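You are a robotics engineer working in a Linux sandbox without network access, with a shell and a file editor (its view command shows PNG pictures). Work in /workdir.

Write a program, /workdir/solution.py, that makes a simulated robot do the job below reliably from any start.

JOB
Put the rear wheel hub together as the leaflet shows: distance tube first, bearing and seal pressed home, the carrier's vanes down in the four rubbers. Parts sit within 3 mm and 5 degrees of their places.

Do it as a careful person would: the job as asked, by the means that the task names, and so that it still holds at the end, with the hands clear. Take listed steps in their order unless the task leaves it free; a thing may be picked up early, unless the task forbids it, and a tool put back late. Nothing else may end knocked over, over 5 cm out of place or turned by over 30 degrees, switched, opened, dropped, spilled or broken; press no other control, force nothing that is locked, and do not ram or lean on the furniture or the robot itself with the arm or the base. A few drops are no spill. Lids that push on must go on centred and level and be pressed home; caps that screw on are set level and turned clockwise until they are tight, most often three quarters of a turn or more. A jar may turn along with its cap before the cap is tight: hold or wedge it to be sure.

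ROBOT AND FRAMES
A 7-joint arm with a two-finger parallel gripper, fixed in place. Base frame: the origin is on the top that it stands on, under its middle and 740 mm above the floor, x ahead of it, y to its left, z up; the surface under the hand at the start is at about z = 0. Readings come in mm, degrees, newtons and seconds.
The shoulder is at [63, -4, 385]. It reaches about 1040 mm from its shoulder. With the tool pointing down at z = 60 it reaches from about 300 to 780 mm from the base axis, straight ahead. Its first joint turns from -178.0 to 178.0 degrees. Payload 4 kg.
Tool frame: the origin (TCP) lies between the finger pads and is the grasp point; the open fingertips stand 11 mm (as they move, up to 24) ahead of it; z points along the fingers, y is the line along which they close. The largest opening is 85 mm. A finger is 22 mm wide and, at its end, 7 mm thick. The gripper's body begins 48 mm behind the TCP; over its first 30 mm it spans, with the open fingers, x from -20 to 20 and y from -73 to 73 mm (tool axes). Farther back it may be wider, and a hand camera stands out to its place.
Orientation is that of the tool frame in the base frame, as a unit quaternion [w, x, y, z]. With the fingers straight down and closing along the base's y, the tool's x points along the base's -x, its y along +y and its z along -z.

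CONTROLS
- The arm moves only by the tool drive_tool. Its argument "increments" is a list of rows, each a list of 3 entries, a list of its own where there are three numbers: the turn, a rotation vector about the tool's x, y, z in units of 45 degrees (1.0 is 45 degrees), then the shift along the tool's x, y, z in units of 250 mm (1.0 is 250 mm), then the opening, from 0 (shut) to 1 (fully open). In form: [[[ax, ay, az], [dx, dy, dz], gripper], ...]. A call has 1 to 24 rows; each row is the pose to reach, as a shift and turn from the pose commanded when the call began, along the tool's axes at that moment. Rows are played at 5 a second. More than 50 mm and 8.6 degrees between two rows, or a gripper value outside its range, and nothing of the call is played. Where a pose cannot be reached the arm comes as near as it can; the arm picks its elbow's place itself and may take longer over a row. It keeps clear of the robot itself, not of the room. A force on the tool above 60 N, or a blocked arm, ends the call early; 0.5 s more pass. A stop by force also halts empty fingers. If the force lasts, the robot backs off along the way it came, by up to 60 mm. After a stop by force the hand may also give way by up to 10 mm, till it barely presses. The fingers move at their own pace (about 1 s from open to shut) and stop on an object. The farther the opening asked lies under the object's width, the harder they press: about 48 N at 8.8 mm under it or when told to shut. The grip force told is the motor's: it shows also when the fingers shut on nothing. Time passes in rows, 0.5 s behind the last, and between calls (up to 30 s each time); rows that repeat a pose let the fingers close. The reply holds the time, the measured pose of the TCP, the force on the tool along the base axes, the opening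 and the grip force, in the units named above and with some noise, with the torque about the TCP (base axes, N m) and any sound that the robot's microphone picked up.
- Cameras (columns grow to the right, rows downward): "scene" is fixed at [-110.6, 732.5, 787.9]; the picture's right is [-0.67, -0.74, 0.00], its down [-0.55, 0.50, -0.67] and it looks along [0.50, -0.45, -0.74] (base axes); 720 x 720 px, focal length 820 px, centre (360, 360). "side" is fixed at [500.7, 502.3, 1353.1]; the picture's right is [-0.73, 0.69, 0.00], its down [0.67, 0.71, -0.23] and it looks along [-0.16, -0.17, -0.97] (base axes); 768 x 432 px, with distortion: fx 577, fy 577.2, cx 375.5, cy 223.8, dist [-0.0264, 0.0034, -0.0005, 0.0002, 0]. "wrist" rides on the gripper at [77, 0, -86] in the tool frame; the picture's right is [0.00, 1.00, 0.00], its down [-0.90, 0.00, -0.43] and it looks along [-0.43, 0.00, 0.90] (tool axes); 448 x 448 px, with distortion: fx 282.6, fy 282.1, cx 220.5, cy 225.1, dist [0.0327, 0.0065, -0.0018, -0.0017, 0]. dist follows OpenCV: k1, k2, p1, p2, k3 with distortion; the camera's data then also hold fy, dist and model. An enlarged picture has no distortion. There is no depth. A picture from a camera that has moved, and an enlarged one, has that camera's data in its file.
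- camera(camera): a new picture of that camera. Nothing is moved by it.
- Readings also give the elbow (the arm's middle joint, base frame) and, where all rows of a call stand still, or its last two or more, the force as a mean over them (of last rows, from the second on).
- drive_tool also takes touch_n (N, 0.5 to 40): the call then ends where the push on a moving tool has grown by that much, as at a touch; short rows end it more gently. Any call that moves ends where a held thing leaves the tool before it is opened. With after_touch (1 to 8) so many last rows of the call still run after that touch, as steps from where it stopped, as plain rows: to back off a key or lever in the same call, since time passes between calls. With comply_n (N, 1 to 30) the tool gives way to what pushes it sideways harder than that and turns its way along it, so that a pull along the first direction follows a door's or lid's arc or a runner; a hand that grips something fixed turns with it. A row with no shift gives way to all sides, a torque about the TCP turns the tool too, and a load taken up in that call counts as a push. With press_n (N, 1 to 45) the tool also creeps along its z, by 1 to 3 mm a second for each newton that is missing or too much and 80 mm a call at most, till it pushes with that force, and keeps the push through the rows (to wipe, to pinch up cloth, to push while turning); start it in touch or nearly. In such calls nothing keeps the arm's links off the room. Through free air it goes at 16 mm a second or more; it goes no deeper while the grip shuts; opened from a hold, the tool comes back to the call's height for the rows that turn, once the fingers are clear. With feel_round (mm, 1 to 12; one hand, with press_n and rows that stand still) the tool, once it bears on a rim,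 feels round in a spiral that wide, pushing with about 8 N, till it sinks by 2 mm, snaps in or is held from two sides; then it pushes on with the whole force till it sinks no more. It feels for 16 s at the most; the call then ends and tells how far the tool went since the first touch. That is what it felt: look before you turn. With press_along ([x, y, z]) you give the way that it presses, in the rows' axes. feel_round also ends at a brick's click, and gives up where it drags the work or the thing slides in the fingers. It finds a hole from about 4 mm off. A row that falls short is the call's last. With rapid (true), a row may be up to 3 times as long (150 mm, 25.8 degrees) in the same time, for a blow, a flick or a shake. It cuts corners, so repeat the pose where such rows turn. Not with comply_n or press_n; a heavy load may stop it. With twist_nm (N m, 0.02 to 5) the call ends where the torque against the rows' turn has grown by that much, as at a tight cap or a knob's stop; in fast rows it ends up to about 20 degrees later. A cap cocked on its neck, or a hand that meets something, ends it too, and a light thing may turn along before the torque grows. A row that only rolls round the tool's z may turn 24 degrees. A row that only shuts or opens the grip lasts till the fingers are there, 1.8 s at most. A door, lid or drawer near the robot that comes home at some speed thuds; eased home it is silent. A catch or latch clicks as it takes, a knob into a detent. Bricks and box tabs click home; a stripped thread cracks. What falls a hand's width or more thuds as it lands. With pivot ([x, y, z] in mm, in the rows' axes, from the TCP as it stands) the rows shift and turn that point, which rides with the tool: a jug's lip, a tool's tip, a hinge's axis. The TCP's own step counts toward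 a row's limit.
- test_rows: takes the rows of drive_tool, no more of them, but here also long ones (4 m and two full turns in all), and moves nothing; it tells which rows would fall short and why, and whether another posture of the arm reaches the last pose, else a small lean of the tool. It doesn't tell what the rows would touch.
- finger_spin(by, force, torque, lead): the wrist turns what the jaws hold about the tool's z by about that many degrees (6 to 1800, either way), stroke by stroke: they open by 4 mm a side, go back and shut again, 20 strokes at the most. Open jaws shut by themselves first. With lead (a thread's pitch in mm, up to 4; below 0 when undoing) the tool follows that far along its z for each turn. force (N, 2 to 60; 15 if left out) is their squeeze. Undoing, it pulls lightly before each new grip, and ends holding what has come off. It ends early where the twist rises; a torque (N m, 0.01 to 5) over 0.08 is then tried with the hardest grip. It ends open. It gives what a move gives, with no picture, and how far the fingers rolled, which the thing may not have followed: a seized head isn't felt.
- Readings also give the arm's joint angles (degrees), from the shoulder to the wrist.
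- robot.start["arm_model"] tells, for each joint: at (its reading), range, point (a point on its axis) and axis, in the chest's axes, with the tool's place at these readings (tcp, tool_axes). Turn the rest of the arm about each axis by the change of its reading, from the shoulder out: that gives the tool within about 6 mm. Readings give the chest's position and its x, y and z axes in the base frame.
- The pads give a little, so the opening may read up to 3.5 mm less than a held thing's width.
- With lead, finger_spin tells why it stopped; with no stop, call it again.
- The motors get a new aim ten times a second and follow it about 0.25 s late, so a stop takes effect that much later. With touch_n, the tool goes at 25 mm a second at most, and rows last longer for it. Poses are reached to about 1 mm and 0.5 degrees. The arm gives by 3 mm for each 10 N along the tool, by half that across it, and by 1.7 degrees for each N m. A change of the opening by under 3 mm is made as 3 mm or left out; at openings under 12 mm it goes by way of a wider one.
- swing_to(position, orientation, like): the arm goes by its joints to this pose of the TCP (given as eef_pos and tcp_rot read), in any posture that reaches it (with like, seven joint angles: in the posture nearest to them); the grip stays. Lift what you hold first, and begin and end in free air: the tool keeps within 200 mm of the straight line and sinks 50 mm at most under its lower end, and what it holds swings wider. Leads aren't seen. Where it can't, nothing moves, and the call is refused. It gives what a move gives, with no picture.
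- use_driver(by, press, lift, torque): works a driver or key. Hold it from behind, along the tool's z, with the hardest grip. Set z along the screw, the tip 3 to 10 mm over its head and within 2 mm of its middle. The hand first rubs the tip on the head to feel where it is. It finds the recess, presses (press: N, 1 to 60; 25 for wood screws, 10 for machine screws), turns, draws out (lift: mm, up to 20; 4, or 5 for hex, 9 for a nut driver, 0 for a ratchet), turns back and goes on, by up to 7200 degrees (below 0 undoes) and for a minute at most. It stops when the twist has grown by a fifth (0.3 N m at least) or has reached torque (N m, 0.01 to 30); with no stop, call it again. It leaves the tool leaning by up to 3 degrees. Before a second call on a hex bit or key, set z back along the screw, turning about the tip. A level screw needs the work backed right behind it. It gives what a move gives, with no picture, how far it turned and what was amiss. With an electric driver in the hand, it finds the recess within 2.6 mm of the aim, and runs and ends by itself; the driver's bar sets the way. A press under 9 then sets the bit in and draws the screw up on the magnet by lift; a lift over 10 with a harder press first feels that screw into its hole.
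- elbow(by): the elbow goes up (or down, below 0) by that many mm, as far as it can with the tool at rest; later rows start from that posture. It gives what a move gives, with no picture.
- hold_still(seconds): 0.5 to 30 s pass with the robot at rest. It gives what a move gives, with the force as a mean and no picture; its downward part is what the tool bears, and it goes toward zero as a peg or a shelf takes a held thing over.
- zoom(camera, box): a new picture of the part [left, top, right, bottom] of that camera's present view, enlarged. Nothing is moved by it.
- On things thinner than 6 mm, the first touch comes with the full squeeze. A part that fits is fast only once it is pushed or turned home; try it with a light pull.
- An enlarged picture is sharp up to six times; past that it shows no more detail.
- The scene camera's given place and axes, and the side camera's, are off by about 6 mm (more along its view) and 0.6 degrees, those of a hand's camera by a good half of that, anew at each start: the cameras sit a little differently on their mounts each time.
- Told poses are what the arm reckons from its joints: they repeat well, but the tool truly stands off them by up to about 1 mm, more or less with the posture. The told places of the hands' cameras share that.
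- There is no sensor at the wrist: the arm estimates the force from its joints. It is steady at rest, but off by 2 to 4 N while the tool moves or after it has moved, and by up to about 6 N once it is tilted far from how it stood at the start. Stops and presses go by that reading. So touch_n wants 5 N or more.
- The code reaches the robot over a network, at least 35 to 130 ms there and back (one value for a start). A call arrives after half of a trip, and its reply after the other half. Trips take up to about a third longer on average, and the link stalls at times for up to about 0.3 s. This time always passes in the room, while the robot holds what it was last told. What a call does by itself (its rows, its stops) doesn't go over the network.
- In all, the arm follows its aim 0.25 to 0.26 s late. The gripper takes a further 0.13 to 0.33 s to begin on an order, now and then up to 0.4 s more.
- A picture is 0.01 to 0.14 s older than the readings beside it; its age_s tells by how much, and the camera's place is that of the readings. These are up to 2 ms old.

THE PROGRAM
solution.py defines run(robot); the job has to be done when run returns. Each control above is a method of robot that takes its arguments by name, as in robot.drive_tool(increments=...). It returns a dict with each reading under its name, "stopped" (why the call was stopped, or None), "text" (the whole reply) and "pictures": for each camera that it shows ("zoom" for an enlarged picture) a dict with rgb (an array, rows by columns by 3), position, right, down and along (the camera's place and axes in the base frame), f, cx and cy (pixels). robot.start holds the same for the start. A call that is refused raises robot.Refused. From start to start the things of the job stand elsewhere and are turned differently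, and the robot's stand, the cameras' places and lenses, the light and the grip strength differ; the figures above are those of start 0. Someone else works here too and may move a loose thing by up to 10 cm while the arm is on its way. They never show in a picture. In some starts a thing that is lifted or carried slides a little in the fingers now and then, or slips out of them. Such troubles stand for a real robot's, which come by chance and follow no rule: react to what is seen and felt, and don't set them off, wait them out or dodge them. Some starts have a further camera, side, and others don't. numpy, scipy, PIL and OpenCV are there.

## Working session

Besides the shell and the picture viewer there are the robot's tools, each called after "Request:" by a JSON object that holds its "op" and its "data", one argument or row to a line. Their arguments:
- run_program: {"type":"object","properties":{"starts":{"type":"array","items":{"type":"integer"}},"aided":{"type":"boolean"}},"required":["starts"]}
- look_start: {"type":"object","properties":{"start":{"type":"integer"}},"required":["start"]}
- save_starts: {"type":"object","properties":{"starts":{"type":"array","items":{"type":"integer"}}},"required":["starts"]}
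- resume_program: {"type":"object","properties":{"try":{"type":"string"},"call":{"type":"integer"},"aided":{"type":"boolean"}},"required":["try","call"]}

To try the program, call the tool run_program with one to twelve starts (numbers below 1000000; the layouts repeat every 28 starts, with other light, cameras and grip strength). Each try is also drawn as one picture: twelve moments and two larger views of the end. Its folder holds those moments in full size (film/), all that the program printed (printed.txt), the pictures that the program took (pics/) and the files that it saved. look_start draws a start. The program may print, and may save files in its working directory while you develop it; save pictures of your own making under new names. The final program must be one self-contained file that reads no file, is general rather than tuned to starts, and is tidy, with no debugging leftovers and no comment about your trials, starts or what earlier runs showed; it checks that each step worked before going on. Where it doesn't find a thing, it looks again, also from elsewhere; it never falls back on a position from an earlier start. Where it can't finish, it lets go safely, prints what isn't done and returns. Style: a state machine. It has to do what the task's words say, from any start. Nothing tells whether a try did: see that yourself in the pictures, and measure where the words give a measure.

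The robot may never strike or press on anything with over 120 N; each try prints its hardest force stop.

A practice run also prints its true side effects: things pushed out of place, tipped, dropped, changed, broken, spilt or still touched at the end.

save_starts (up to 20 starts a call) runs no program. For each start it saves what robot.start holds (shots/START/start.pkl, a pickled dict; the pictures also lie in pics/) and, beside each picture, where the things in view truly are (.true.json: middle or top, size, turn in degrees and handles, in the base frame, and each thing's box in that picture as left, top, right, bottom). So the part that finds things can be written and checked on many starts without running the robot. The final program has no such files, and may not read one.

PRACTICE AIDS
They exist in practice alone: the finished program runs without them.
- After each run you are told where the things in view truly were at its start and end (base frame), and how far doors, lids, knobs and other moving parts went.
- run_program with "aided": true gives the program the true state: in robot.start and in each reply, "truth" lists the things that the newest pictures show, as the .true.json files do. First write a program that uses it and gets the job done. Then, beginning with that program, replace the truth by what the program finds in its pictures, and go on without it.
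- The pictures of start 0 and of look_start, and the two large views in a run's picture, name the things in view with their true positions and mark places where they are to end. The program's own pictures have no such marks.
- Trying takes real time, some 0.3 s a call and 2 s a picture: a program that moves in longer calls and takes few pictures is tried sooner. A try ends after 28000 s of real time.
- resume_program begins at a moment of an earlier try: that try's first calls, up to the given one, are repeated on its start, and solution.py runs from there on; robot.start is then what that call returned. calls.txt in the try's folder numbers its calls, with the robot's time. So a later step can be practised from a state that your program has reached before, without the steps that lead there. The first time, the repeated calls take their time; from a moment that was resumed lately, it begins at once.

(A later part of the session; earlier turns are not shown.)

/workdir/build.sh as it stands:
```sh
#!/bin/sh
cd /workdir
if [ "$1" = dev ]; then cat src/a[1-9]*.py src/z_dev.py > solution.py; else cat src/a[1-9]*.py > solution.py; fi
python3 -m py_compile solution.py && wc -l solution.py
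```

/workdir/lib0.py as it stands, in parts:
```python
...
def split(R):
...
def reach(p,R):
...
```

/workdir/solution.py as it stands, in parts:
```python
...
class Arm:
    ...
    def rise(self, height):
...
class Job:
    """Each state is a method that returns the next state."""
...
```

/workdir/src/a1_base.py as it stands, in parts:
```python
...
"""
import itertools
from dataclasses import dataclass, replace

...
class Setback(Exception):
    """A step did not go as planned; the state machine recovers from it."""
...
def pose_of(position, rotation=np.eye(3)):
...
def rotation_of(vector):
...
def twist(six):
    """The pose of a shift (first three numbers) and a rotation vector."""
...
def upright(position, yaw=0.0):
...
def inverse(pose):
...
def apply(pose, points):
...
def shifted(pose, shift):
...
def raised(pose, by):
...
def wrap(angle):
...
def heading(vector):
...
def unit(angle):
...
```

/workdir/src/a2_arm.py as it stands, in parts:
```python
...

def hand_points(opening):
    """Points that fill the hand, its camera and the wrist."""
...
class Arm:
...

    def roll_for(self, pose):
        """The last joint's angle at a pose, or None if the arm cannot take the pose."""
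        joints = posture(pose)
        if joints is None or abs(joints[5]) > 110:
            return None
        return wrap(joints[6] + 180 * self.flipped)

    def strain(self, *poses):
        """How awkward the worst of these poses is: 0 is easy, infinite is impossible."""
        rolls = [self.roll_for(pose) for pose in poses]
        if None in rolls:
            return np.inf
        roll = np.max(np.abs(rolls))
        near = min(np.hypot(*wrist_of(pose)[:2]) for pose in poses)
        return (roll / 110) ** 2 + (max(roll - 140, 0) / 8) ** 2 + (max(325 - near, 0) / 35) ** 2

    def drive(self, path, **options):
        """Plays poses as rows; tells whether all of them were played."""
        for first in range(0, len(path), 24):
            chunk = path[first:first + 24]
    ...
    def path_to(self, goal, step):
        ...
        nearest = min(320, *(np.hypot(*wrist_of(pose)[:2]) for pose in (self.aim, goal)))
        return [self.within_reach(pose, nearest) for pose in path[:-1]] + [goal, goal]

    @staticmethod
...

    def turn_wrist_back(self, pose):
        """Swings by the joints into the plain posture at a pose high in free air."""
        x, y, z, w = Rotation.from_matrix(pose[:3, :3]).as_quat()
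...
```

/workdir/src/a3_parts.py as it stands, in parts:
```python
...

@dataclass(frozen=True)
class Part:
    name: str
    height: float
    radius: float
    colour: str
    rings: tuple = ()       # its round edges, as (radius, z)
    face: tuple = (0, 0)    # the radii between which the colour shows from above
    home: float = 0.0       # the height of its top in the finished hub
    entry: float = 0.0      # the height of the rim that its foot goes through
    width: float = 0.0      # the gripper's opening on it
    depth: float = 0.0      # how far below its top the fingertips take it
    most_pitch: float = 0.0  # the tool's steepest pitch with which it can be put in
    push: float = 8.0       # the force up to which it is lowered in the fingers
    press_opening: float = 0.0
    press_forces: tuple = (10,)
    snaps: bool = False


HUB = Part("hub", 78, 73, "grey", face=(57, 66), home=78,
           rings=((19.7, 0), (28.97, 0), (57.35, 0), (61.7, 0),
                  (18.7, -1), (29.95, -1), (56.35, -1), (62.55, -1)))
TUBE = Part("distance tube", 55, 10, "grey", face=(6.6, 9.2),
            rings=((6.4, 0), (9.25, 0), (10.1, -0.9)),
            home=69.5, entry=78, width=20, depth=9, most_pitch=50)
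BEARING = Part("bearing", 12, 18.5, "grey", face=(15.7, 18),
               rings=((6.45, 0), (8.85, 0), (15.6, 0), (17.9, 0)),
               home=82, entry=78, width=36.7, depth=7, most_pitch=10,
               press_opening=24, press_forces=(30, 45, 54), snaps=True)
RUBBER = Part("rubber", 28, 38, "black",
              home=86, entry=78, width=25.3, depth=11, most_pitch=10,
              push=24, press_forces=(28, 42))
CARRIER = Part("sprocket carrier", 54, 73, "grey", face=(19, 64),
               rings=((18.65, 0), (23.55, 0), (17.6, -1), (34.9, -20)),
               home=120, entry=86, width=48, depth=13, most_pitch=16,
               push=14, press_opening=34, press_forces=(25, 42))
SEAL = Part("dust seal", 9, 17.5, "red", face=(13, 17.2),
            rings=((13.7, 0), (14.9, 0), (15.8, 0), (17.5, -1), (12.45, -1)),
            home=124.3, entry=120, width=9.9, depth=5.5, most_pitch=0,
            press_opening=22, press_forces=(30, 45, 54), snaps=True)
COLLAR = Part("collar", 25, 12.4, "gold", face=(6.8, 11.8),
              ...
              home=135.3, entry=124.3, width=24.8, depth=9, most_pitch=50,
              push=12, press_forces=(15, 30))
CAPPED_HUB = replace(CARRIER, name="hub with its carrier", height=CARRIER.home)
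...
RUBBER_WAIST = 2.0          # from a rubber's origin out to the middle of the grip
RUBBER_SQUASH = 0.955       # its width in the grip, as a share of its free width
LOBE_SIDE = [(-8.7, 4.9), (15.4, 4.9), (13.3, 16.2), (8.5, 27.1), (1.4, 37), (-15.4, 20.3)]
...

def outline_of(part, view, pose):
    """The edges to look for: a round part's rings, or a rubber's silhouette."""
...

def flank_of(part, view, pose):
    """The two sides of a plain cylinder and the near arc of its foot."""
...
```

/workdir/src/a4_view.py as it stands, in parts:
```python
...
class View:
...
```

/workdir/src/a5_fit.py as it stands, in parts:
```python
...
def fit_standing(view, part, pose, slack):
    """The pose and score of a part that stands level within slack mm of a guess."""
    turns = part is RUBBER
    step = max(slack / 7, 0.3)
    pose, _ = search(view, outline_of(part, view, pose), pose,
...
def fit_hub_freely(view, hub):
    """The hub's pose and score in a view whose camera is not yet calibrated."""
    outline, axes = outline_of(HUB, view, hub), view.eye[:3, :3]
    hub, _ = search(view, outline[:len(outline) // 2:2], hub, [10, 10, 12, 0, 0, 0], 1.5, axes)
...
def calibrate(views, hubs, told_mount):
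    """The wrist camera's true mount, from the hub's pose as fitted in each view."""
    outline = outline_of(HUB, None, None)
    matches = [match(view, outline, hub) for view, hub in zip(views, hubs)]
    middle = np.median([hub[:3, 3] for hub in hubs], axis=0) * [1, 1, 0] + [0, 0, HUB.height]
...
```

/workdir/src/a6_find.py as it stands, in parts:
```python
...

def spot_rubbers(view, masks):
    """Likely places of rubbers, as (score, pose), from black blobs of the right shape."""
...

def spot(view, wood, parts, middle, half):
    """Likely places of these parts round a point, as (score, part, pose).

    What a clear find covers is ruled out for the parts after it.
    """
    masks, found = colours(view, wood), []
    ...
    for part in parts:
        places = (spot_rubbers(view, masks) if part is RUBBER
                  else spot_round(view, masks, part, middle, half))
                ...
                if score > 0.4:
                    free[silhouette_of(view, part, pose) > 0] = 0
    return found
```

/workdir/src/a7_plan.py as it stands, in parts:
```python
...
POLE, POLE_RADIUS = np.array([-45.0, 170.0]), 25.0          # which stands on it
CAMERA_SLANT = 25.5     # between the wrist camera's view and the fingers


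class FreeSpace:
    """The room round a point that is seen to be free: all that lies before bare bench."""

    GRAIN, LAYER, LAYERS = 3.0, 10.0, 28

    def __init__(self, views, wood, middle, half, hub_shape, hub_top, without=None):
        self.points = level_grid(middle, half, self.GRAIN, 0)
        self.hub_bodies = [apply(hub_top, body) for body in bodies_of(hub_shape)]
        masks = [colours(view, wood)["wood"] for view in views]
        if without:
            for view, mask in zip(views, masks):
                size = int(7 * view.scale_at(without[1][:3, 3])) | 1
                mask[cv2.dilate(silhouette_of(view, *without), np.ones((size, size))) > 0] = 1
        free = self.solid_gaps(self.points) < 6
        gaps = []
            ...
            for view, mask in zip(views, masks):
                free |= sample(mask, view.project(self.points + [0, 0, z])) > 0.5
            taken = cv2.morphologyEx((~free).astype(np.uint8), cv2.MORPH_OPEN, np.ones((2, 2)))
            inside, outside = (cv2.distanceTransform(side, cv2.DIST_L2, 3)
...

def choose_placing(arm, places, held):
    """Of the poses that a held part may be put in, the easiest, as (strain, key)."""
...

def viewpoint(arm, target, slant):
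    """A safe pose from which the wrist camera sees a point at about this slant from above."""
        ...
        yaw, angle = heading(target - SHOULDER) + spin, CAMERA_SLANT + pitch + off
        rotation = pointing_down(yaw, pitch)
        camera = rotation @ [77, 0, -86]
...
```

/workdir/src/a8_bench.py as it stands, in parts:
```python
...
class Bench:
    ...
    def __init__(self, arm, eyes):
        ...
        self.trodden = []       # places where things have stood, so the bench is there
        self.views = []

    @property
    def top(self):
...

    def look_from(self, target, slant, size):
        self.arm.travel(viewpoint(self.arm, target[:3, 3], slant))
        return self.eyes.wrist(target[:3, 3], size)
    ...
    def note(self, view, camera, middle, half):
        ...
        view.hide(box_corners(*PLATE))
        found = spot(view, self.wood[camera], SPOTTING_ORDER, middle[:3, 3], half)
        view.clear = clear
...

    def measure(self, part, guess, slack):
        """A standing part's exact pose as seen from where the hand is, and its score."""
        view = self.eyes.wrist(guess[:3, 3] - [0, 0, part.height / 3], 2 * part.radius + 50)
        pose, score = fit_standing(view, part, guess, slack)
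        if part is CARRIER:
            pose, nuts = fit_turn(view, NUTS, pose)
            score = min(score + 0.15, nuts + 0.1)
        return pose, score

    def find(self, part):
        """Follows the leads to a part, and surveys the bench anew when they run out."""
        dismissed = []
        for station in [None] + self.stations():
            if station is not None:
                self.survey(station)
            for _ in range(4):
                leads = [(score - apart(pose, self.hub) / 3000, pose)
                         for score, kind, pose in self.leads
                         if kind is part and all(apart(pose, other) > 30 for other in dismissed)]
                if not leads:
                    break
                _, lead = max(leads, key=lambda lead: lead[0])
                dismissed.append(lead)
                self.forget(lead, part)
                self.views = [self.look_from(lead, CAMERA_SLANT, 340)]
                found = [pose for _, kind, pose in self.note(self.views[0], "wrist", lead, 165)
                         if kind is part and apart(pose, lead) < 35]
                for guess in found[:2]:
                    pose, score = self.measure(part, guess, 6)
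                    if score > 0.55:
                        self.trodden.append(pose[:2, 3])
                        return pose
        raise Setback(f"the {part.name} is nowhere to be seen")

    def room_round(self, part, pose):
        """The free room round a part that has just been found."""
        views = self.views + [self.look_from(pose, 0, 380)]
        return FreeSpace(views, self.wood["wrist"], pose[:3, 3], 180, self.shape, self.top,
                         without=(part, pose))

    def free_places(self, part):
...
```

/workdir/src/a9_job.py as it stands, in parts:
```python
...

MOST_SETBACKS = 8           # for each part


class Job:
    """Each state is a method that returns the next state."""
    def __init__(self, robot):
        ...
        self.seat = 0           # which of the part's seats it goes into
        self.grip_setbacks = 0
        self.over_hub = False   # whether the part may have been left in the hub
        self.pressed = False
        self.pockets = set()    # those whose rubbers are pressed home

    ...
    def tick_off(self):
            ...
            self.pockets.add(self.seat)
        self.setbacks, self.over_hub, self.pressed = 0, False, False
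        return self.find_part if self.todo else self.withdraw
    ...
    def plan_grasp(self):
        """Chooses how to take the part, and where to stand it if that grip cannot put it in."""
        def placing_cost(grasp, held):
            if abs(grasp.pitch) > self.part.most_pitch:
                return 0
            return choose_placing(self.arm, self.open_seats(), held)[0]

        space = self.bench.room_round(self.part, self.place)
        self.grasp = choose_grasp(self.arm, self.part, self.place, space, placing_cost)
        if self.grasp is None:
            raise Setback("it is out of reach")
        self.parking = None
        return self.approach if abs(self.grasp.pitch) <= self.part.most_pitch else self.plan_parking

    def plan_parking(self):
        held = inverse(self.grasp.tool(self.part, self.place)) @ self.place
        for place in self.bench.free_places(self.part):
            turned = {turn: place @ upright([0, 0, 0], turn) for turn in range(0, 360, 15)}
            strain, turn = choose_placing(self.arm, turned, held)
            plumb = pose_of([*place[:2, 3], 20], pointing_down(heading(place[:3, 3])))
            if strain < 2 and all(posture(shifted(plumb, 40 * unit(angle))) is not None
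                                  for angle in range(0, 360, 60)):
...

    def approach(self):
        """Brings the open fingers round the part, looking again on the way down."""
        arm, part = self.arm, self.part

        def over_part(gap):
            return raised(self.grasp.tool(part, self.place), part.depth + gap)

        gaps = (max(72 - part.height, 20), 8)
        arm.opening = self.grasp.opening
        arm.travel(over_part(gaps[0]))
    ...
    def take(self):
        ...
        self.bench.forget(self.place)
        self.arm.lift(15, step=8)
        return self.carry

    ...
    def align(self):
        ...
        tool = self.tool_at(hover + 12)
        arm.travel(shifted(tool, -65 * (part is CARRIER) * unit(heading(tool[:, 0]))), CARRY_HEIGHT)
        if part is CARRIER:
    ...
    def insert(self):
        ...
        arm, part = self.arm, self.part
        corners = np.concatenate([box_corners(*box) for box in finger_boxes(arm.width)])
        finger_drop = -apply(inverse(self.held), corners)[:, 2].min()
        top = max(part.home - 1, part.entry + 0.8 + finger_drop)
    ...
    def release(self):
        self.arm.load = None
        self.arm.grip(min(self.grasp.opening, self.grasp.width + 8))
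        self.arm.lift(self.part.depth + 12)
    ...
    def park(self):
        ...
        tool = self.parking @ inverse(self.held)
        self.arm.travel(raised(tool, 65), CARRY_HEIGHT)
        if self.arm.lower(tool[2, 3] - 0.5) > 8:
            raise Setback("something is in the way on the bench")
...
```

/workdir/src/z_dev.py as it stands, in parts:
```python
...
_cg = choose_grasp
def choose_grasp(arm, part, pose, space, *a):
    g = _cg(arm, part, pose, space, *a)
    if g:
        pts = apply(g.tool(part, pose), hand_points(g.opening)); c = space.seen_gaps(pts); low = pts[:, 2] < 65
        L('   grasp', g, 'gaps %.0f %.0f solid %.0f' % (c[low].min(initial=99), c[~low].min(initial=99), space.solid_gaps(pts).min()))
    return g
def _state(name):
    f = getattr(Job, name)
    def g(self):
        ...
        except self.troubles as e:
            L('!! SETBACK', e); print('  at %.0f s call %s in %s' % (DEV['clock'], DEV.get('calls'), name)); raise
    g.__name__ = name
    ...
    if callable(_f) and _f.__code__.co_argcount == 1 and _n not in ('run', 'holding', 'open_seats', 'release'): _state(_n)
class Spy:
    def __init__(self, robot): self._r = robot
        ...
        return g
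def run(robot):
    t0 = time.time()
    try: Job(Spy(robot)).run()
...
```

View /tmp/m.png

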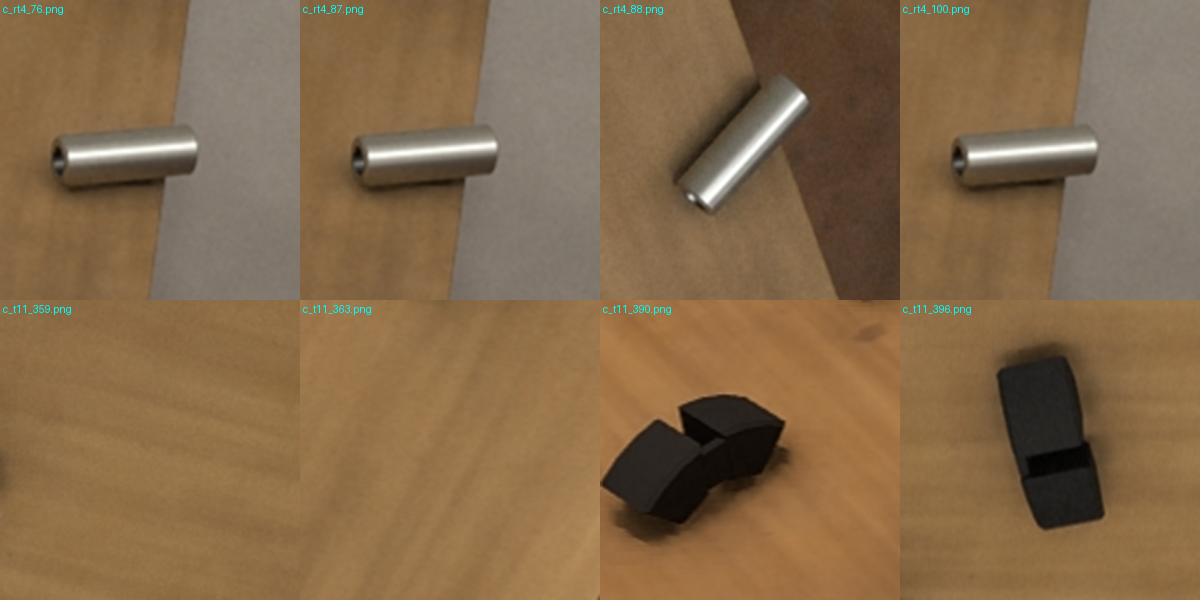

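```bash
cd /workdir; cat > t/slides.py <<'EOF'
import re,sys,glob
import numpy as np
for f in sorted(glob.glob('/workdir/runs/%s*/log.txt'%sys.argv[1])):
    for l in open(f):
        m=re.search(r'fit_held (.*?) \[.*l([\d.]+) moved \[(.*?)\] s([-\d.]+) err \[(.*?)\].*tilt (\d+) (f\d+)',l)
        if m:
            mv=np.array(m[3].split(),float); er=np.array(m[5].split(),float)
            if np.linalg.norm(mv)>1.6 or np.linalg.norm(er)>1.8 or int(m[6])>2 or float(m[4])<0.42: print(f.split('/')[-2],l[:7],m[1],'lean',m[2],'tilt',m[6],'moved',mv,'s',m[4],'err',er,m[7])
EOF
python3 t/slides.py 020; grep -n "note wrist\|note scene" runs/020_start11/log.txt | sed -n '14,40p' | grep -o "('rubb[^)]*)" | sort | uniq -c | head; python3 - <<'EOF'
import pickle
D=pickle.load(open('/workdir/runs/020_start11/views.pkl','rb'))
for e in D[55:]:
    print(e['n'],e['tag'],[(t['centre'],t['yaw'],t['tilt']) for t in e['truth'] if 'rubber' in t['name'] and t['centre'][2]<30])
print(D[0]['truth'][0])
EOF
```

```text
020_start11  276.0  rubber lean 0.1 tilt 0 moved [ 0.8 -0.  -0. ] s 0.65 err [ 0.5 -0.   2.2] f040
020_start11  393.7  rubber lean 0.3 tilt 0 moved [-0.6 -0.2  0. ] s 0.66 err [-0.7 -0.4  2.5] f051
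      1 ('rubb', 0.31, 139, 329)
      1 ('rubb', 0.32, 139, 329)
      1 ('rubb', 0.55, 293, -228)
      3 ('rubb', 0.68, 301, -247)
      1 ('rubb', 0.71, 600, 93)
      1 ('rubb', 0.8, 225, 15)
      1 ('rubb', 0.8, 507, 34)
      1 ('rubb', 0.81, 369, 10)
      1 ('rubb', 0.82, 225, 15)
      2 ('rubb', 0.82, 331, -142)
56 standing_rubber [([331.0, -144.0, 14.0], 121.0, 0)]
57 standing_hub [([292.0, -228.0, 15.0], 53.0, 90)]
58 standing_rubber [([292.0, -228.0, 15.0], 53.0, 90)]
59 standing_hub [([292.0, -228.0, 15.0], 53.0, 90)]
60 standing_rubber [([292.0, -228.0, 15.0], 53.0, 90)]
61 standing_hub [([292.0, -228.0, 15.0], 53.0, 90)]
62 standing_rubber [([292.0, -228.0, 15.0], 53.0, 90)]
63 standing_hub [([292.0, -228.0, 15.0], 53.0, 90)]
64 standing_rubber [([292.0, -228.0, 15.0], 53.0, 90)]
65 standing_hub [([292.0, -228.0, 15.0], 53.0, 90)]
66 standing_rubber [([292.0, -228.0, 15.0], 53.0, 90)]
67 standing_hub [([292.0, -228.0, 15.0], 53.0, 90)]
68 standing_rubber [([292.0, -228.0, 15.0], 53.0, 90)]
69 standing_hub [([292.0, -228.0, 15.0], 53.0, 90)]
70 standing_rubber [([292.0, -228.0, 15.0], 53.0, 90)]
71 standing_hub [([292.0, -228.0, 15.0], 53.0, 90)]
72 standing_rubber [([292.0, -228.0, 15.0], 53.0, 90)]
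{'name': 'rear wheel hub', 'centre': [418.0, 180.0, 39.0], 'size': [146.0, 146.0, 78.0], 'yaw': 146.0, 'tilt': 0, 'foot_top_z': [0.0, 78.0]}
```

```bash
cd /workdir; cp -r src /tmp/src_020; cat > /tmp/ed2.py <<'EOF'
exec(open('/workdir/t/ed.py').read())
# ---- base
sub('a1_base','import itertools\n','import functools\nimport itertools\n')
# ---- arm
sub('a2_arm','''def hand_points(opening):''','''def finger_corners(opening):
    return np.concatenate([box_corners(*box) for box in finger_boxes(opening)])


@functools.lru_cache
def hand_points(opening):''')
between('a2_arm','    def roll_for(self, pose):','    def drive(','''    def roll_for(self, pose):
        """The last joint's angle at a pose, or None if the arm cannot take the pose."""
        joints = posture(pose)
        return None if joints is None else wrap(joints[6] + 180 * self.flipped)

    def strain(self, *poses):
        """How awkward the worst of these poses is: 0 is easy, infinite is impossible."""
        worst = 0
        for pose in poses:
            joints, wrist = posture(pose), wrist_of(pose)
            if joints is None or abs(joints[5]) > 110:
                return np.inf
            swivel, bend, roll = abs(joints[4]), joints[5], abs(wrap(joints[6] + 180 * self.flipped))
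            excesses = (roll / 110, (roll - 140) / 8, (swivel - (65 if bend > 0 else 20)) / 8,
                        (325 - np.hypot(*wrist[:2])) / 35, (np.linalg.norm(wrist) - 680) / 40)
            worst = max(worst, sum(max(excess, 0) ** 2 for excess in excesses))
        return worst

''')
sub('a2_arm','''        return [self.within_reach(pose, nearest) for pose in path[:-1]] + [goal, goal]
''','''        path = [self.within_reach(pose, nearest) for pose in path[:-1]] + [goal]
        for index in range(200):    # where the path bends round the base, its steps grow
            pair = [self.aim, *path][index:index + 2]
            while len(pair) == 2 and apart(*pair) > 38 and len(path) < 200:
                halfway = pose_of((pair[0] + pair[1])[:3, 3] / 2, pair[1][:3, :3])
                pair[1] = self.within_reach(halfway, nearest)
                path.insert(index, pair[1])
        return path + [goal]
''')
between('a2_arm','''
    def turn_wrist_back''',None,'\n\n')
# ---- parts
sub('a3_parts','''    snaps: bool = False

''','''    snaps: bool = False
    tips: tuple = ()        # the turns about its y axis in which it can lie when fallen

    @property
    def sided(self):
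        return 180 in self.tips

''')
sub('a3_parts','depth=9, most_pitch=50)\nBEARING','depth=9, most_pitch=50, tips=(90,))\nBEARING')
sub('a3_parts','press_forces=(30, 45, 54), snaps=True)\nRUBBER','press_forces=(30, 45, 54), snaps=True, tips=(90,))\nRUBBER')
sub('a3_parts','press_forces=(28, 42))','press_forces=(28, 42), tips=(90, 180, 270))')
sub('a3_parts','depth=13, most_pitch=16','depth=13, most_pitch=28')
sub('a3_parts','press_forces=(30, 45, 54), snaps=True)\nCOLLAR','press_forces=(30, 45, 54), snaps=True, tips=(90, 180))\nCOLLAR')
sub('a3_parts','press_forces=(15, 30))','press_forces=(15, 30), tips=(90,))')
sub('a3_parts','RUBBER_SQUASH = 0.955','RUBBER_LENGTH = 73.0\nRUBBER_SQUASH = 0.955')
between('a3_parts','def outline_of(part','def flank_of','''def rings_of(part):
    return np.concatenate([ring_outline(*ring) for ring in part.rings])


def outline_of(part, view, pose):
    """The edges to look for: a standing round part's rings, or else the silhouette."""
    if part.rings and stands(pose):
        return rings_of(part)
    bodies = bodies_of(part)
    hulls, kept = hulls_of(view, bodies, pose), []
    for body, own in zip(bodies[:2], hulls):
        pixels = view.project(apply(pose, body)).astype(np.float32)
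        corners = body[cv2.convexHull(pixels, returnPoints=False).ravel()]
        edge = np.concatenate([line_outline(a, b) for a, b in zip(corners, np.roll(corners, 1, 0))])
        kept += [pair for pair, pixel in zip(edge, view.project(apply(pose, edge[:, 0])))
                 if all(cv2.pointPolygonTest(hull, pixel.tolist(), True) < -1
                        for hull in hulls if hull is not own)]
    return np.array(kept)


''')
s=open('/workdir/src/a3_parts.py').read().rstrip('\n')
s+='''


def stands(pose):
    return pose[2, 2] > 0.5


def middle_of(part, pose):
    return apply(pose, [0, 0, -part.height / 2])


def to_rest(part, pose, place):
    """The shift that sets a part down on the bench with its middle over a place."""
    lowest = apply(pose, np.concatenate(bodies_of(part)))[:, 2].min()
    return np.array([*(place - middle_of(part, pose))[:2], -lowest])


def tips_needed(part, pose):
    """The quarter turns that it takes to stand a part the right way up."""
    return round(1 - (pose[2, 2] if part.sided else abs(pose[2, 2])))


'''
open('/workdir/src/a3_parts.py','w').write(s)
# ---- fit
sub('a5_fit','''    """The pose and score of a part that stands level within slack mm of a guess."""
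    turns = part is RUBBER
''','''    """The pose and score of a part that rests level within slack mm of a guess."""
    turns = part is RUBBER or lean_of(pose) > 45
''')
sub('a5_fit','outline, axes = outline_of(HUB, view, hub), view.eye','outline, axes = rings_of(HUB), view.eye')
sub('a5_fit','''    outline = outline_of(HUB, None, None)
    matches = [match(view, outline, hub)''','''    matches = [match(view, rings_of(HUB), hub)''')
# ---- find
between('a6_find','def spot_rubbers','def spot(view','''def spot_blobs(view, masks, part, tip):
    """Likely poses of a part that is tipped so far, as (score, pose), by colour and shape."""
    size = 2 * int(1.2 * view.scale_at(view.point_at(np.array(view.clear.shape) / 2, 0))) + 1
    mask = masks[part.colour].astype(np.uint8)
    if part is RUBBER:
        mask = cv2.morphologyEx(mask, cv2.MORPH_OPEN, np.ones((size, size)))
    mask = cv2.morphologyEx(mask, cv2.MORPH_CLOSE, np.ones((2 * size + 1,) * 2))

    def middle(blob):
        rows, columns = np.nonzero(blob)
        return view.point_at(np.array([columns.mean(), rows.mean()]), part.height / 3)

    found = []
    for contour in cv2.findContours(mask, cv2.RETR_EXTERNAL, cv2.CHAIN_APPROX_SIMPLE)[0]:
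        if cv2.contourArea(contour) < 20 * size ** 2:
            continue
        blob = cv2.drawContours(np.zeros_like(mask), [contour], 0, 1, cv2.FILLED)
        place, trials = middle(blob), []
        for yaw in range(0, 360, 12):
            pose = upright([0, 0, 0], yaw) @ twist([0, 0, 0, 0, tip, 0])
            pose = shifted(pose, to_rest(part, pose, place))
            drawn = silhouette_of(view, part, pose)
            if 0.4 * drawn.sum() < blob.sum() < 1.8 * drawn.sum():
                pose = shifted(pose, place - middle(drawn))
                drawn = silhouette_of(view, part, pose)
                trials.append(((drawn & blob).sum() / (drawn | blob).sum(), pose))
        overlap, pose = max(trials, key=lambda trial: trial[0], default=(0, None))
        if overlap > 0.5:
            found.append((2.5 * (overlap - (0.6 if part is RUBBER else 0.45)), pose))
    return found


def with_bridge_placed(view, pose):
    """A rubber's pose or that of its twin turned over, by where a view along its slot is dark."""
    poses = pose, pose @ twist([0, 0, -RUBBER.height, 180, 0, 0])
    own, other = (silhouette_of(view, RUBBER, each) for each in poses)
    bridges = [cv2.erode(a & (1 - b), np.ones((5, 5))) * view.clear > 0
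               for a, b in ((own, other), (other, own))]
    if min(bridge.sum() for bridge in bridges) < 6 * view.scale_at(pose[:3, 3]) ** 2:
        return None
    return poses[np.argmin([np.median(view.logs[bridge, 0]) for bridge in bridges])]


''')
sub('a6_find','''def spot(view, wood, parts, middle, half):
    """Likely places of these parts round a point, as (score, part, pose).

    What a clear find covers is ruled out for the parts after it.
    """''','''def spot(view, wood, parts, middle, half, fallen=()):
    """Likely poses of these parts round a point, as (score, part, pose).

    What a clear find covers is ruled out for the standing parts after it.
    """''')
sub('a6_find','spot_rubbers(view, masks) if','spot_blobs(view, masks, part, 0) if')
sub('a6_find','''                    free[silhouette_of(view, part, pose) > 0] = 0
    return found
''','''                    free[silhouette_of(view, part, pose) > 0] = 0
    # A rubber that lies upside down has the shape of a standing one.
    return found + [(score, part, pose) for part in fallen for tip in part.tips
                    if (part, tip) != (RUBBER, 180)
                    for score, pose in spot_blobs(view, masks, part, tip)]
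''')
# ---- plan
sub('a7_plan','''        masks = [colours(view, wood)["wood"] for view in views]
        if without:
            for view, mask in zip(views, masks):
                size = int(7 * view.scale_at(without[1][:3, 3])) | 1
                mask[cv2.dilate(silhouette_of(view, *without), np.ones((size, size))) > 0] = 1
''','''        masks = []
        for view in views:
            seen = colours(view, wood)
            masks.append(np.dstack([seen["wood"], view.clear - seen["grey"]]))
            if without:
                size = int(7 * view.scale_at(without[1][:3, 3])) | 1
                masks[-1][cv2.dilate(silhouette_of(view, *without), np.ones((size, size))) > 0] = 1
''')
sub('a7_plan','''                free |= sample(mask, view.project(self.points + [0, 0, z])) > 0.5
''','''                free |= sample(mask, view.project(self.points + [0, 0, z]))[..., int(z > 65)] > 0.5
''')
sub('a7_plan','''    """The room round a point that is seen to be free: all that lies before bare bench."""
''','''    """The room round a point that is seen to be free: all that lies before bare bench.

    Higher up, only the white and grey of leaflets and walls count as taken.
    """
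''')
between('a7_plan','@dataclass(frozen=True)\nclass Grasp','def choose_placing','''@dataclass(frozen=True)
class Grasp:
    yaw: float
    width: float            # the opening expected on the part
    opening: float          # on the way in and out
    shut: float = 0.0       # the opening asked to hold it
    aside: float = 0.0      # from the part's middle to the TCP, along the closing direction
    direct: bool = False    # whether the part can go into the hub in this grip
    pitch: float = 0.0
    tipping: float = 0.0    # the change of pitch before the part is set down again

    def tool(self, part, pose):
        """The tool's pose on a resting part."""
        rotation, slope = pointing_down(self.yaw, self.pitch), np.sin(np.radians(abs(self.pitch)))
        middle = middle_of(part, pose)
        # A pitched finger goes off centre, to keep its lower corner above the bench.
        if not stands(pose):
            across, depth = np.clip(13 - (middle[2] - 2.5) / max(slope, 0.01), 0, 8), middle[2] + 4
        elif part is RUBBER:
            across, depth = 0, part.depth + FINGER_HALF_WIDTH * slope
        else:
            across, depth = min(abs(self.pitch) / 4, 5), part.depth
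        height = max(2 * middle[2] - depth, 2.5 + (FINGER_HALF_WIDTH - across) * slope)
        offset = [-across * np.sign(self.pitch), self.aside, -fingertip(self.width)]
        return pose_of([*middle[:2], height] + rotation @ offset, rotation)

    def tipped(self, pose):
        """The part's pose after the tipping, but for a shift."""
        axis = unit(self.yaw + 90.0)
        return pose_of(pose[:3, 3], rotation_of(self.tipping * axis) @ pose[:3, :3])


def grips_of(part, pose):
    """The ways that plumb fingers can close on a resting part, and whether each can tip it."""
    lying = lean_of(pose) > 45
    if part is RUBBER:
        yaw = heading(pose[:, 1]) + 90
        wide = Grasp(0, RUBBER_LENGTH, WIDEST, RUBBER_LENGTH - 8)
    else:
        yaw = heading(pose[:, 2 if lying else 0])
        # Squashed from outside, the seal can be moved but not put in.
        wide = (Grasp(0, 21, 46, 21) if part is SEAL
                else Grasp(0, part.width, part.width + 13, direct=True))
    for turn in range(0, 360, 180 if lying or part is RUBBER else 15):
        yield replace(wide, yaw=yaw + turn), True
        if lying:
            yield Grasp(yaw + turn + 90, part.height, part.height + 14), False
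        elif part is RUBBER:
            aside = RUBBER_WAIST * np.sign(unit(yaw + turn) @ pose[:3, 0])
            yield Grasp(yaw + turn + 90, part.width, 37, aside=aside, direct=True), False
        elif part is SEAL and stands(pose):
            for aside in (-12.5, 12.5):
                yield Grasp(yaw + turn, part.width, 18, aside=aside, direct=True), False


def grasps_of(part, pose):
    """All the ways to take a resting part."""
    for grip, tips in grips_of(part, pose):
        for pitch in PITCHES:
            direct = grip.direct and stands(pose) and abs(pitch) <= part.most_pitch
            if direct or not (part is SEAL and grip.aside):
                yield replace(grip, pitch=pitch, direct=direct)
        for first, last in (TIPPING_PITCHES, TIPPING_PITCHES[::-1]) if tips else ():
            grasp = replace(grip, pitch=first, tipping=last - first, direct=False)
            if tips_needed(part, grasp.tipped(pose)) < tips_needed(part, pose):
                yield grasp


def effort(arm, space, tool, opening, most):
    """The cost of a pose of the hand by its reach and its room; only reckoned up to a limit."""
    cost = arm.strain(tool, raised(tool, 30))
    return cost + (cost < most and space.crowding(apply(tool, hand_points(opening))))


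def choose_grasp(arm, space, part, pose, further_cost):
    """The cheapest grasp, or None if none is within reach."""
    best, least = None, np.inf
    for grasp in grasps_of(part, pose):
        tool = grasp.tool(part, pose)
        cost = (abs(grasp.pitch) / 9 + 3 * (not grasp.direct)
                + 12 * tips_needed(part, grasp.tipped(pose)))
        if cost < least:
            cost += effort(arm, space, tool, grasp.opening, least - cost)
        if cost < least:
            cost += further_cost(grasp, inverse(tool) @ pose)
        if cost < least:
            best, least = grasp, cost
    return best


def choose_parking(arm, space, part, grasp, held, places):
    """The pose in which a held part is easiest to set down and to take anew, or None."""
    best, least = None, np.inf
    for (place, room), yaw in itertools.product(places, range(0, 360, 20)):
        tool = pose_of([0, 0, 0], pointing_down(yaw, grasp.pitch + grasp.tipping))
        tool = shifted(tool, to_rest(part, tool @ held, place))
        pose, cost = tool @ held, max(55 - room, 0) / 12
        if cost < least:
            cost += effort(arm, space, tool, grasp.opening, least - cost)
        if cost < least and tips_needed(part, pose):
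            cost += min(effort(arm, space, again.tool(part, pose), again.opening, least - cost)
                        for again in grasps_of(part, pose) if again.tipping)
        elif cost < least:
            cost += 2 * arm.strain(pose_of([*place[:2], 20], pointing_down(heading(place))))
        if cost < least:
            fingers = apply(tool, finger_corners(grasp.width))[:, 2].min()
            best, least = raised(pose, max(1.5 - fingers, 0)), cost
    return best


''')
sub('a7_plan','''CAMERA_SLANT = 25.5     # between the wrist camera's view and the fingers
''','''CAMERA_SLANT = 25.5     # between the wrist camera's view and the fingers
PITCHES = (0, 5, -5, 10, -10, 16, -16, 22, -22, 28, -28, 35, -35, 42, -42)
TIPPING_PITCHES = (-53, 37)     # a quarter turn apart, with the camera clear of the bench
''')
between('a7_plan','def viewpoint','        rotation = pointing_down(yaw, pitch)','''def viewpoint(arm, target, slant, yaws=None):
    """A safe pose from which the wrist camera sees a point at about this slant from above."""
    best, least = None, np.inf
    if yaws is None:
        spins = (0, 35, -35, 70, -70) + (100, -100) * (slant == 0)
        yaws = heading(target - SHOULDER) + np.array(spins)
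    for yaw, pitch, off in itertools.product(yaws, range(-40, 41, 5), (-10, 0, 8)):
        angle = CAMERA_SLANT + pitch + off
''')
# ---- bench
sub('a8_bench','''        self.views = []

''','''        self.fallen = {}        # kinds of part that may have fallen over, and near where
        self.views = []

''')
sub('a8_bench','''    def look_from(self, target, slant, size):
        self.arm.travel(viewpoint(self.arm, target[:3, 3], slant))''','''    def look_from(self, target, slant, size, yaws=None):
        self.arm.travel(viewpoint(self.arm, target[:3, 3], slant, yaws))''')
sub('a8_bench','SPOTTING_ORDER, middle[:3, 3], half)','SPOTTING_ORDER, middle[:3, 3], half, self.fallen)')
between('a8_bench','    def measure(self',None,'''    def measure(self, part, guess, slack):
        """A resting part's exact pose as seen from where the hand is, and its score."""
        view = self.eyes.wrist(middle_of(part, guess), max(2 * part.radius, part.height) + 50)
        pose, score = fit_standing(view, part, guess, slack)
        if part is CARRIER:
            pose, nuts = fit_turn(view, NUTS, pose)
            score = min(score + 0.15, nuts + 0.1)
        return pose, score

    def confirm(self, part, lead):
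        """The exact pose of the part at a lead, or None if it is not there."""
        self.views = [self.look_from(lead, CAMERA_SLANT, 340)]
        guesses = [pose for _, kind, pose in self.note(self.views[0], "wrist", lead, 165)
                   if kind is part and np.linalg.norm(
                       middle_of(part, pose) - middle_of(part, lead)) < 35]
        fits = sorted((self.measure(part, guess, 6) for guess in guesses[:4]),
                      key=lambda fit: -fit[1])
        for pose, score in fits:
            if score > 0.55 and stands(pose) and not (part is RUBBER and part in self.fallen):
                return pose
        fits = [(pose, score) for pose, score in fits if score > 0.4]
        return self.confirm_fallen(part, fits) if fits and part in self.fallen else None

    def confirm_fallen(self, part, fits):
        """Decides by a second view how a part lies: for a rubber along its slot, else from above."""
        middle = pose_of(middle_of(part, fits[0][0]))
        along_slot = heading(fits[0][0][:, 1]) + np.array([-90, 90])
        view = (self.look_from(middle, CAMERA_SLANT, 120, along_slot) if part is RUBBER
                else self.look_from(middle, 0, 120))
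        refits = [(*fit_standing(view, part, pose, 4), score) for pose, score in fits]
        pose, *scores = max(refits, key=lambda refit: sum(refit[1:]))
        if np.mean(scores) < 0.55:
            return None
        return with_bridge_placed(view, pose) if part is RUBBER else pose

    def find(self, part):
        """Follows the leads to a part, and surveys the bench anew when they run out."""
        dismissed = []
        for station in [None, *self.fallen.get(part, ()), *self.stations()]:
            if station is not None:
                self.survey(station)
            for _ in range(4):
                leads = [(score - apart(pose, self.hub) / 3000, pose)
                         for score, kind, pose in self.leads
                         if kind is part and all(apart(pose, other) > 30 for other in dismissed)]
                if not leads:
                    break
                _, lead = max(leads, key=lambda lead: lead[0])
                dismissed.append(lead)
                self.forget(lead, part)
                pose = self.confirm(part, lead)
                if pose is not None:
                    self.trodden += [pose[:2, 3]] * int(stands(pose))
                    return pose
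        self.fallen.setdefault(part, [])
        raise Setback(f"the {part.name} is nowhere to be seen")

    def room_round(self, part, pose):
        """The free room round a part that has just been found; a fallen one needs more."""
        if stands(pose):
            self.views.append(self.look_from(pose, 0, 380))
        else:
            along = 90 * unit(next(grips_of(part, pose))[0].yaw)
            self.views += [self.look_from(shifted(pose, side * along), 0, 700) for side in (-1, 1)]
        return FreeSpace(self.views, self.wood["wrist"], pose[:3, 3], 180 if stands(pose) else 290,
                         self.shape, self.top, without=(part, pose))

    def room_to_park(self, part, pose):
        """The free room round the hub, and the places in it for a part, as (point, room)."""
        between = shifted(self.hub, 150 * unit(heading((pose - self.hub)[:, 3])))
        views = self.views + [self.look_from(target, 0, 700) for target in (between, self.hub)]
        space = FreeSpace(views, self.wood["wrist"], self.hub[:3, 3], 450, self.shape, self.top,
                          without=(part, pose))
        known = self.trodden + [lead[:2, 3] for score, _, lead in self.leads
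                                if score > 0.55 and stands(lead)]
        hull = cv2.convexHull(np.array(known + [self.hub[:2, 3]], np.float32))
        points = level_grid(self.hub[:3, 3], 300, 25, 0).reshape(-1, 3)
        points = points[[cv2.pointPolygonTest(hull, point[:2].tolist(), True) > -10
                         for point in points]]
        room = np.minimum(space.seen_gaps(points), space.solid_gaps(points) - 15) - part.radius
        return space, [(points[index], room[index])
                       for index in np.argsort(-room) if room[index] > 10]


''')
# ---- job
between('a9_job','''        def placing_cost(grasp, held):''','''    def approach(self):''','''        def placing_cost(grasp, held):
            return choose_placing(self.arm, self.open_seats(), held)[0] if grasp.direct else 0

        space = self.bench.room_round(self.part, self.place)
        self.grasp = choose_grasp(self.arm, space, self.part, self.place, placing_cost)
        if self.grasp is None:
            raise Setback("it is out of reach")
        self.parking = None
        return self.approach if self.grasp.direct else self.plan_parking

    def plan_parking(self):
        held = inverse(self.grasp.tool(self.part, self.place)) @ self.place
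        space, places = self.bench.room_to_park(self.part, self.place)
        self.parking = choose_parking(self.arm, space, self.part, self.grasp, held, places)
        if self.parking is None:
            raise Setback("there is no room to take it anew")
        return self.approach

''')
sub('a9_job','''        def over_part(gap):
            return raised(self.grasp.tool(part, self.place), part.depth + gap)

        gaps = (max(72 - part.height, 20), 8)
''','''        top = 2 * middle_of(part, self.place)[2]

        def over_part(gap):
            tool = self.grasp.tool(part, self.place)
            return raised(tool, top + gap - apply(tool, finger_corners(arm.opening))[:, 2].min())

        gaps = (max(72 - top, 20), 8)
''')
sub('a9_job','''        arm, part = self.arm, self.part

        top =''','''        arm, part = self.arm, self.part
        top =''')
sub('a9_job','''        self.arm.lift(15, step=8)
''','''        too_far = np.hypot(*self.arm.pose[:2, 3]) - HEAVY_REACH
        if self.part is CARRIER and too_far > 0:
            inwards = too_far * unit(heading(-self.arm.pose[:, 3]))
            self.arm.move(raised(shifted(self.arm.aim, inwards), 3), step=6)
        self.arm.lift(15, step=8)
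''')
sub('a9_job','''MOST_SETBACKS = 8           # for each part
''','''MOST_SETBACKS = 8           # for each part
MOST_PARKINGS = 12
HEAVY_REACH = 805.0         # farther out the shoulder cannot lift the carrier
''')
sub('a9_job','''        arm.travel(shifted(tool, -65 * (part is CARRIER) * unit(heading(tool[:, 0]))), CARRY_HEIGHT)''','''        back = (65 - self.grasp.pitch) * (part is CARRIER)
        arm.travel(shifted(tool, -back * unit(heading(tool[:, 0]))), CARRY_HEIGHT)''')
sub('a9_job','''        corners = np.concatenate([box_corners(*box) for box in finger_boxes(arm.width)])
        finger_drop = -apply(inverse(self.held), corners)[:, 2].min()''','''        finger_drop = -apply(inverse(self.held), finger_corners(arm.width))[:, 2].min()''')
sub('a9_job','''        self.arm.travel(raised(tool, 65), CARRY_HEIGHT)
        if self.arm.lower(tool[2, 3] - 0.5) > 8:''','''        self.arm.travel(raised(tool, 65), SAFE_HEIGHT if self.grasp.tipping else CARRY_HEIGHT)
        if self.arm.lower(tool[2, 3] - 0.5) > 8:''')
sub('a9_job','''        self.over_hub = False
        return self.inspect_hub''','''        self.over_hub = False
        self.parkings += 1
        return self.inspect_hub if self.parkings < MOST_PARKINGS else self.give_up''')
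sub('a9_job','''        self.grip_setbacks = 0
        self.over_hub''','''        self.grip_setbacks = 0
        self.parkings = 0
        self.over_hub''')
sub('a9_job','self.setbacks, self.over_hub, self.pressed = 0, False, False','self.setbacks, self.parkings, self.over_hub, self.pressed = 0, 0, False, False')
sub('a9_job','''        self.arm.load = None
        self.arm.grip(max(''','''        if self.arm.load is not None:
            self.bench.fallen[self.part] = [upright([*self.arm.pose[:2, 3], 0])]
        self.arm.load = None
        self.arm.grip(max(''')
# ---- dev
sub('z_dev','''def choose_grasp(arm, part, pose, space, *a):
    g = _cg(arm, part, pose, space, *a)''','''def choose_grasp(arm, space, part, pose, *a):
    t0 = time.time(); g = _cg(arm, space, part, pose, *a)''')
sub('z_dev',"""L('   grasp', g, 'gaps""","""L('   grasp yaw %.0f pitch %d tipping %d w %.0f aside %.0f direct %d t%.1f' % (g.yaw, g.pitch, g.tipping, g.width, g.aside, g.direct, time.time() - t0), 'gaps""")
sub('z_dev','def _state(name):','''_cp = choose_parking
def choose_parking(arm, space, part, grasp, held, places):
    t0 = time.time(); p = _cp(arm, space, part, grasp, held, places)
    if p is not None:
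        tool = p @ inverse(held); pts = apply(tool, hand_points(grasp.opening)); c = space.seen_gaps(pts); low = pts[:, 2] < 65
        L('   parking', middle_of(part, p), 'up', p[:3, 2], 'of', len(places), 'strain %.1f t%.1f' % (arm.strain(tool), time.time() - t0), 'gaps %.0f %.0f solid %.0f' % (c[low].min(initial=99), c[~low].min(initial=99), space.solid_gaps(pts).min()))
    return p
_wb = with_bridge_placed
def with_bridge_placed(view, pose):
    r = _wb(view, pose)
    own, other = (silhouette_of(view, RUBBER, e) for e in (pose, pose @ twist([0, 0, -28, 180, 0, 0])))
    B = [cv2.erode(a & (1 - b), np.ones((5, 5))) > 0 for a, b in ((own, other), (other, own))]
    L('   bridge', None if r is None else r[:3, 2], [(int(b.sum()), round(float(np.median(view.logs[b, 0])), 2) if b.any() else 0) for b in B]); return r
def _state(name):''')
EOF
python3 /tmp/ed2.py && ./build.sh dev
cat > /tmp/t1.py <<'EOF'
import sys; sys.path.insert(0,'/workdir/t')
from crop import *
for run,pt,part,first in (('020_start4',(744,-437,10),TUBE,60),('020_start11',(292,-228,15),RUBBER,380)):
    n=0
    for png in sorted(glob.glob('/workdir/runs/'+run+'/pics/*zoom.png')):
        k=int(os.path.basename(png)[:3])
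        if k<first: continue
        v,j=picview(png); u=v.project(np.array(pt,float)); s=v.scale_at(np.array(pt,float))
        if (u>20).all() and (u<v.rgb.shape[0]-20).all():
            t0=time.time(); m=colours(v,wood_tint(v))
            out=[(tip,round(sc,2),middle_of(part,p).round().tolist(),round(heading(p[:,1]))) for tip in part.tips+((0,) if part is RUBBER else ()) if tip!=180 for sc,p in spot_blobs(v,m,part,tip) if sc>0.24]
            print(k,v.rgb.shape[0],'%.1f'%s,'%.1fs'%(time.time()-t0),[o for o in out if np.hypot(o[2][0]-pt[0],o[2][1]-pt[1])<40],len(out))
            n+=1
            if n>11: break
EOF
python3 /tmp/t1.py
```

```text
1734 solution.py
73 720 0.7 0.6s [] 4
76 720 1.2 0.2s [] 0
80 448 0.8 0.1s [(90, np.float64(0.48), [746.0, -436.0, 10.0], -162)] 2
81 720 0.7 0.5s [] 4
87 720 1.2 0.2s [] 0
88 448 1.3 0.1s [(90, np.float64(0.52), [745.0, -436.0, 10.0], -162)] 3
94 720 0.7 0.5s [] 4
100 720 1.2 0.2s [] 0
107 720 0.7 0.5s [] 4
112 720 1.2 0.2s [] 0
124 720 0.7 0.5s [] 4
129 720 1.2 0.0s [] 0
388 448 0.6 1.1s [] 9
389 720 0.6 4.3s [(90, np.float64(0.67), [301.0, -247.0, 15.0], 150), (270, np.float64(0.77), [303.0, -247.0, 15.0], 150), (0, np.float64(0.62), [301.0, -248.0, 14.0], -42)] 10
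390 720 1.1 1.5s [(90, np.float64(0.61), [302.0, -247.0, 15.0], 150), (270, np.float64(0.63), [304.0, -247.0, 15.0], 150), (0, np.float64(0.68), [302.0, -247.0, 14.0], -42)] 4
396 448 1.3 0.3s [(90, np.float64(0.79), [293.0, -231.0, 15.0], -30), (270, np.float64(0.81), [294.0, -231.0, 15.0], 150), (0, np.float64(0.55), [295.0, -232.0, 14.0], 150)] 3
397 448 3.5 0.1s [(90, np.float64(0.76), [293.0, -230.0, 15.0], -30), (270, np.float64(0.78), [294.0, -231.0, 15.0], 150), (0, np.float64(0.52), [295.0, -231.0, 14.0], 150)] 3
401 720 0.6 5.9s [(90, np.float64(0.69), [301.0, -248.0, 15.0], 150), (270, np.float64(0.77), [303.0, -247.0, 15.0], 150), (0, np.float64(0.63), [301.0, -248.0, 14.0], -42)] 12
402 720 1.1 1.4s [(90, np.float64(0.61), [302.0, -247.0, 15.0], 150), (270, np.float64(0.64), [303.0, -247.0, 15.0], 150), (0, np.float64(0.67), [302.0, -247.0, 14.0], -42)] 3
412 720 0.6 5.9s [(90, np.float64(0.68), [301.0, -247.0, 15.0], 150), (270, np.float64(0.76), [303.0, -247.0, 15.0], 150), (0, np.float64(0.65), [301.0, -248.0, 14.0], -42)] 10
413 720 1.1 1.4s [(90, np.float64(0.61), [302.0, -247.0, 15.0], 150), (270, np.float64(0.64), [304.0, -247.0, 15.0], 150), (0, np.float64(0.67), [302.0, -247.0, 14.0], -42)] 3
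425 448 0.5 1.0s [] 0
426 720 0.6 5.8s [(90, np.float64(0.68), [301.0, -248.0, 15.0], 150), (270, np.float64(0.75), [303.0, -247.0, 15.0], 150), (0, np.float64(0.64), [301.0, -248.0, 14.0], -42)] 9
427 720 1.1 1.4s [(90, np.float64(0.61), [302.0, -247.0, 15.0], 150), (270, np.float64(0.64), [304.0, -247.0, 15.0], 150), (0, np.float64(0.67), [302.0, -247.0, 14.0], -42)] 3
```

```bash
cd /workdir; cat > /tmp/ed3.py <<'EOF'
exec(open('/workdir/t/ed.py').read())
sub('a6_find','''        rows, columns = np.nonzero(blob)
        return view.point_at(np.array([columns.mean(), rows.mean()]), part.height / 3)
''','''        sums = cv2.moments(blob)
        return view.point_at(np.array([sums["m10"], sums["m01"]]) / sums["m00"], part.height / 2)
''')
sub('a6_find','''            if 0.4 * drawn.sum() < blob.sum() < 1.8 * drawn.sum():''','''            if 0.4 * area(drawn) < area(blob) < 1.8 * area(drawn):''')
sub('a6_find','''((drawn & blob).sum() / (drawn | blob).sum(), pose)''','''(area(drawn & blob) / area(drawn | blob), pose)''')
sub('a6_find','''    found = []
    for contour in''','''    found, area = [], cv2.countNonZero
    for contour in''')
sub('z_dev','class Spy:','''try: DROPS
except NameError: DROPS = {}
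_carry = Job.carry
def carry(self):
    name = self.part.name.split()[-1]; arm = self.arm
    rng = DEV.setdefault('rng', np.random.default_rng(int(abs(self.bench.hub[0, 3]) * 1000)))
    if self.parking is None and DROPS.get(name) and rng.random() < (0.6 if name == 'rubber' else 1):
        lean = DROPS[name].pop(0)
        arm.rise(rng.uniform(110, 170))
        try: arm.move(arm.aim @ twist([0, 0, 0, *(lean * unit(rng.choice([90., 270.]) + rng.uniform(-25, 25)))]))
        except Setback: pass
        shut = arm.opening; arm.grip(arm.width + 14); arm.grip(shut); L('   DROPPED', name)
        print('  dropped', name); raise Setback('dropped')
    return _carry(self)
Job.carry = carry
class Spy:''')
sub('z_dev','''print('  at %.0f s call %s in %s' % (DEV['clock'], DEV.get('calls'), name)); raise''','''raise''')
sub('z_dev','''def run(robot):
''','''_print = print
def print(*a, **k):
    if 'file' in k or not str(a[0]).startswith(('The ', 'Setback with', '  dropped')) or 'put together' in str(a[0]): _print(*a, **k)
def run(robot):
''')
EOF
python3 /tmp/ed3.py; cat > build.sh <<'EOF'
#!/bin/sh
cd /workdir
cat src/a[1-9]*.py > solution.py
if [ "$1" = dev ]; then echo "$2" >> solution.py; cat src/z_dev.py >> solution.py; fi
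python3 -m py_compile solution.py && wc -l solution.py
EOF
cat > t/sb.sh <<'EOF'
#!/bin/sh
# setbacks and handling of a batch
for f in /workdir/runs/$1*/log.txt; do echo "== $(basename $(dirname $f))"; grep -E "SETBACK|DROPPED|tipping -?90|direct 0|parking|bridge|Traceback|Error" $f | sed 's/  */ /g; s/!! SETBACK/!!/; s/aside [-0-9]* //' | cut -c1-130 | head -${2:-40}; done
EOF
chmod +x t/sb.sh; python3 /tmp/t1.py | sed -n '3p;14,16p' | cut -c1-150; ./build.sh dev "DROPS = dict(tube=[12], rubber=[15, 25], collar=[20], seal=[50], bearing=[30])"
```

```text
80 448 0.8 0.0s [(90, 0.5, [745.0, -436.0, 10.0], -162)] 2
389 720 0.6 1.2s [(90, 0.66, [301.0, -248.0, 15.0], 150), (270, 0.77, [302.0, -247.0, 15.0], 150), (0, 0.63, [301.0, -247.0, 14.0], -42)] 10
390 720 1.1 0.4s [(90, 0.62, [302.0, -247.0, 15.0], 150), (270, 0.63, [304.0, -247.0, 15.0], 150), (0, 0.68, [302.0, -247.0, 14.0], -42)] 4
396 448 1.3 0.1s [(90, 0.79, [293.0, -230.0, 15.0], -30), (270, 0.81, [294.0, -231.0, 15.0], 150), (0, 0.55, [295.0, -231.0, 14.0], 150)] 3
1753 solution.py
```

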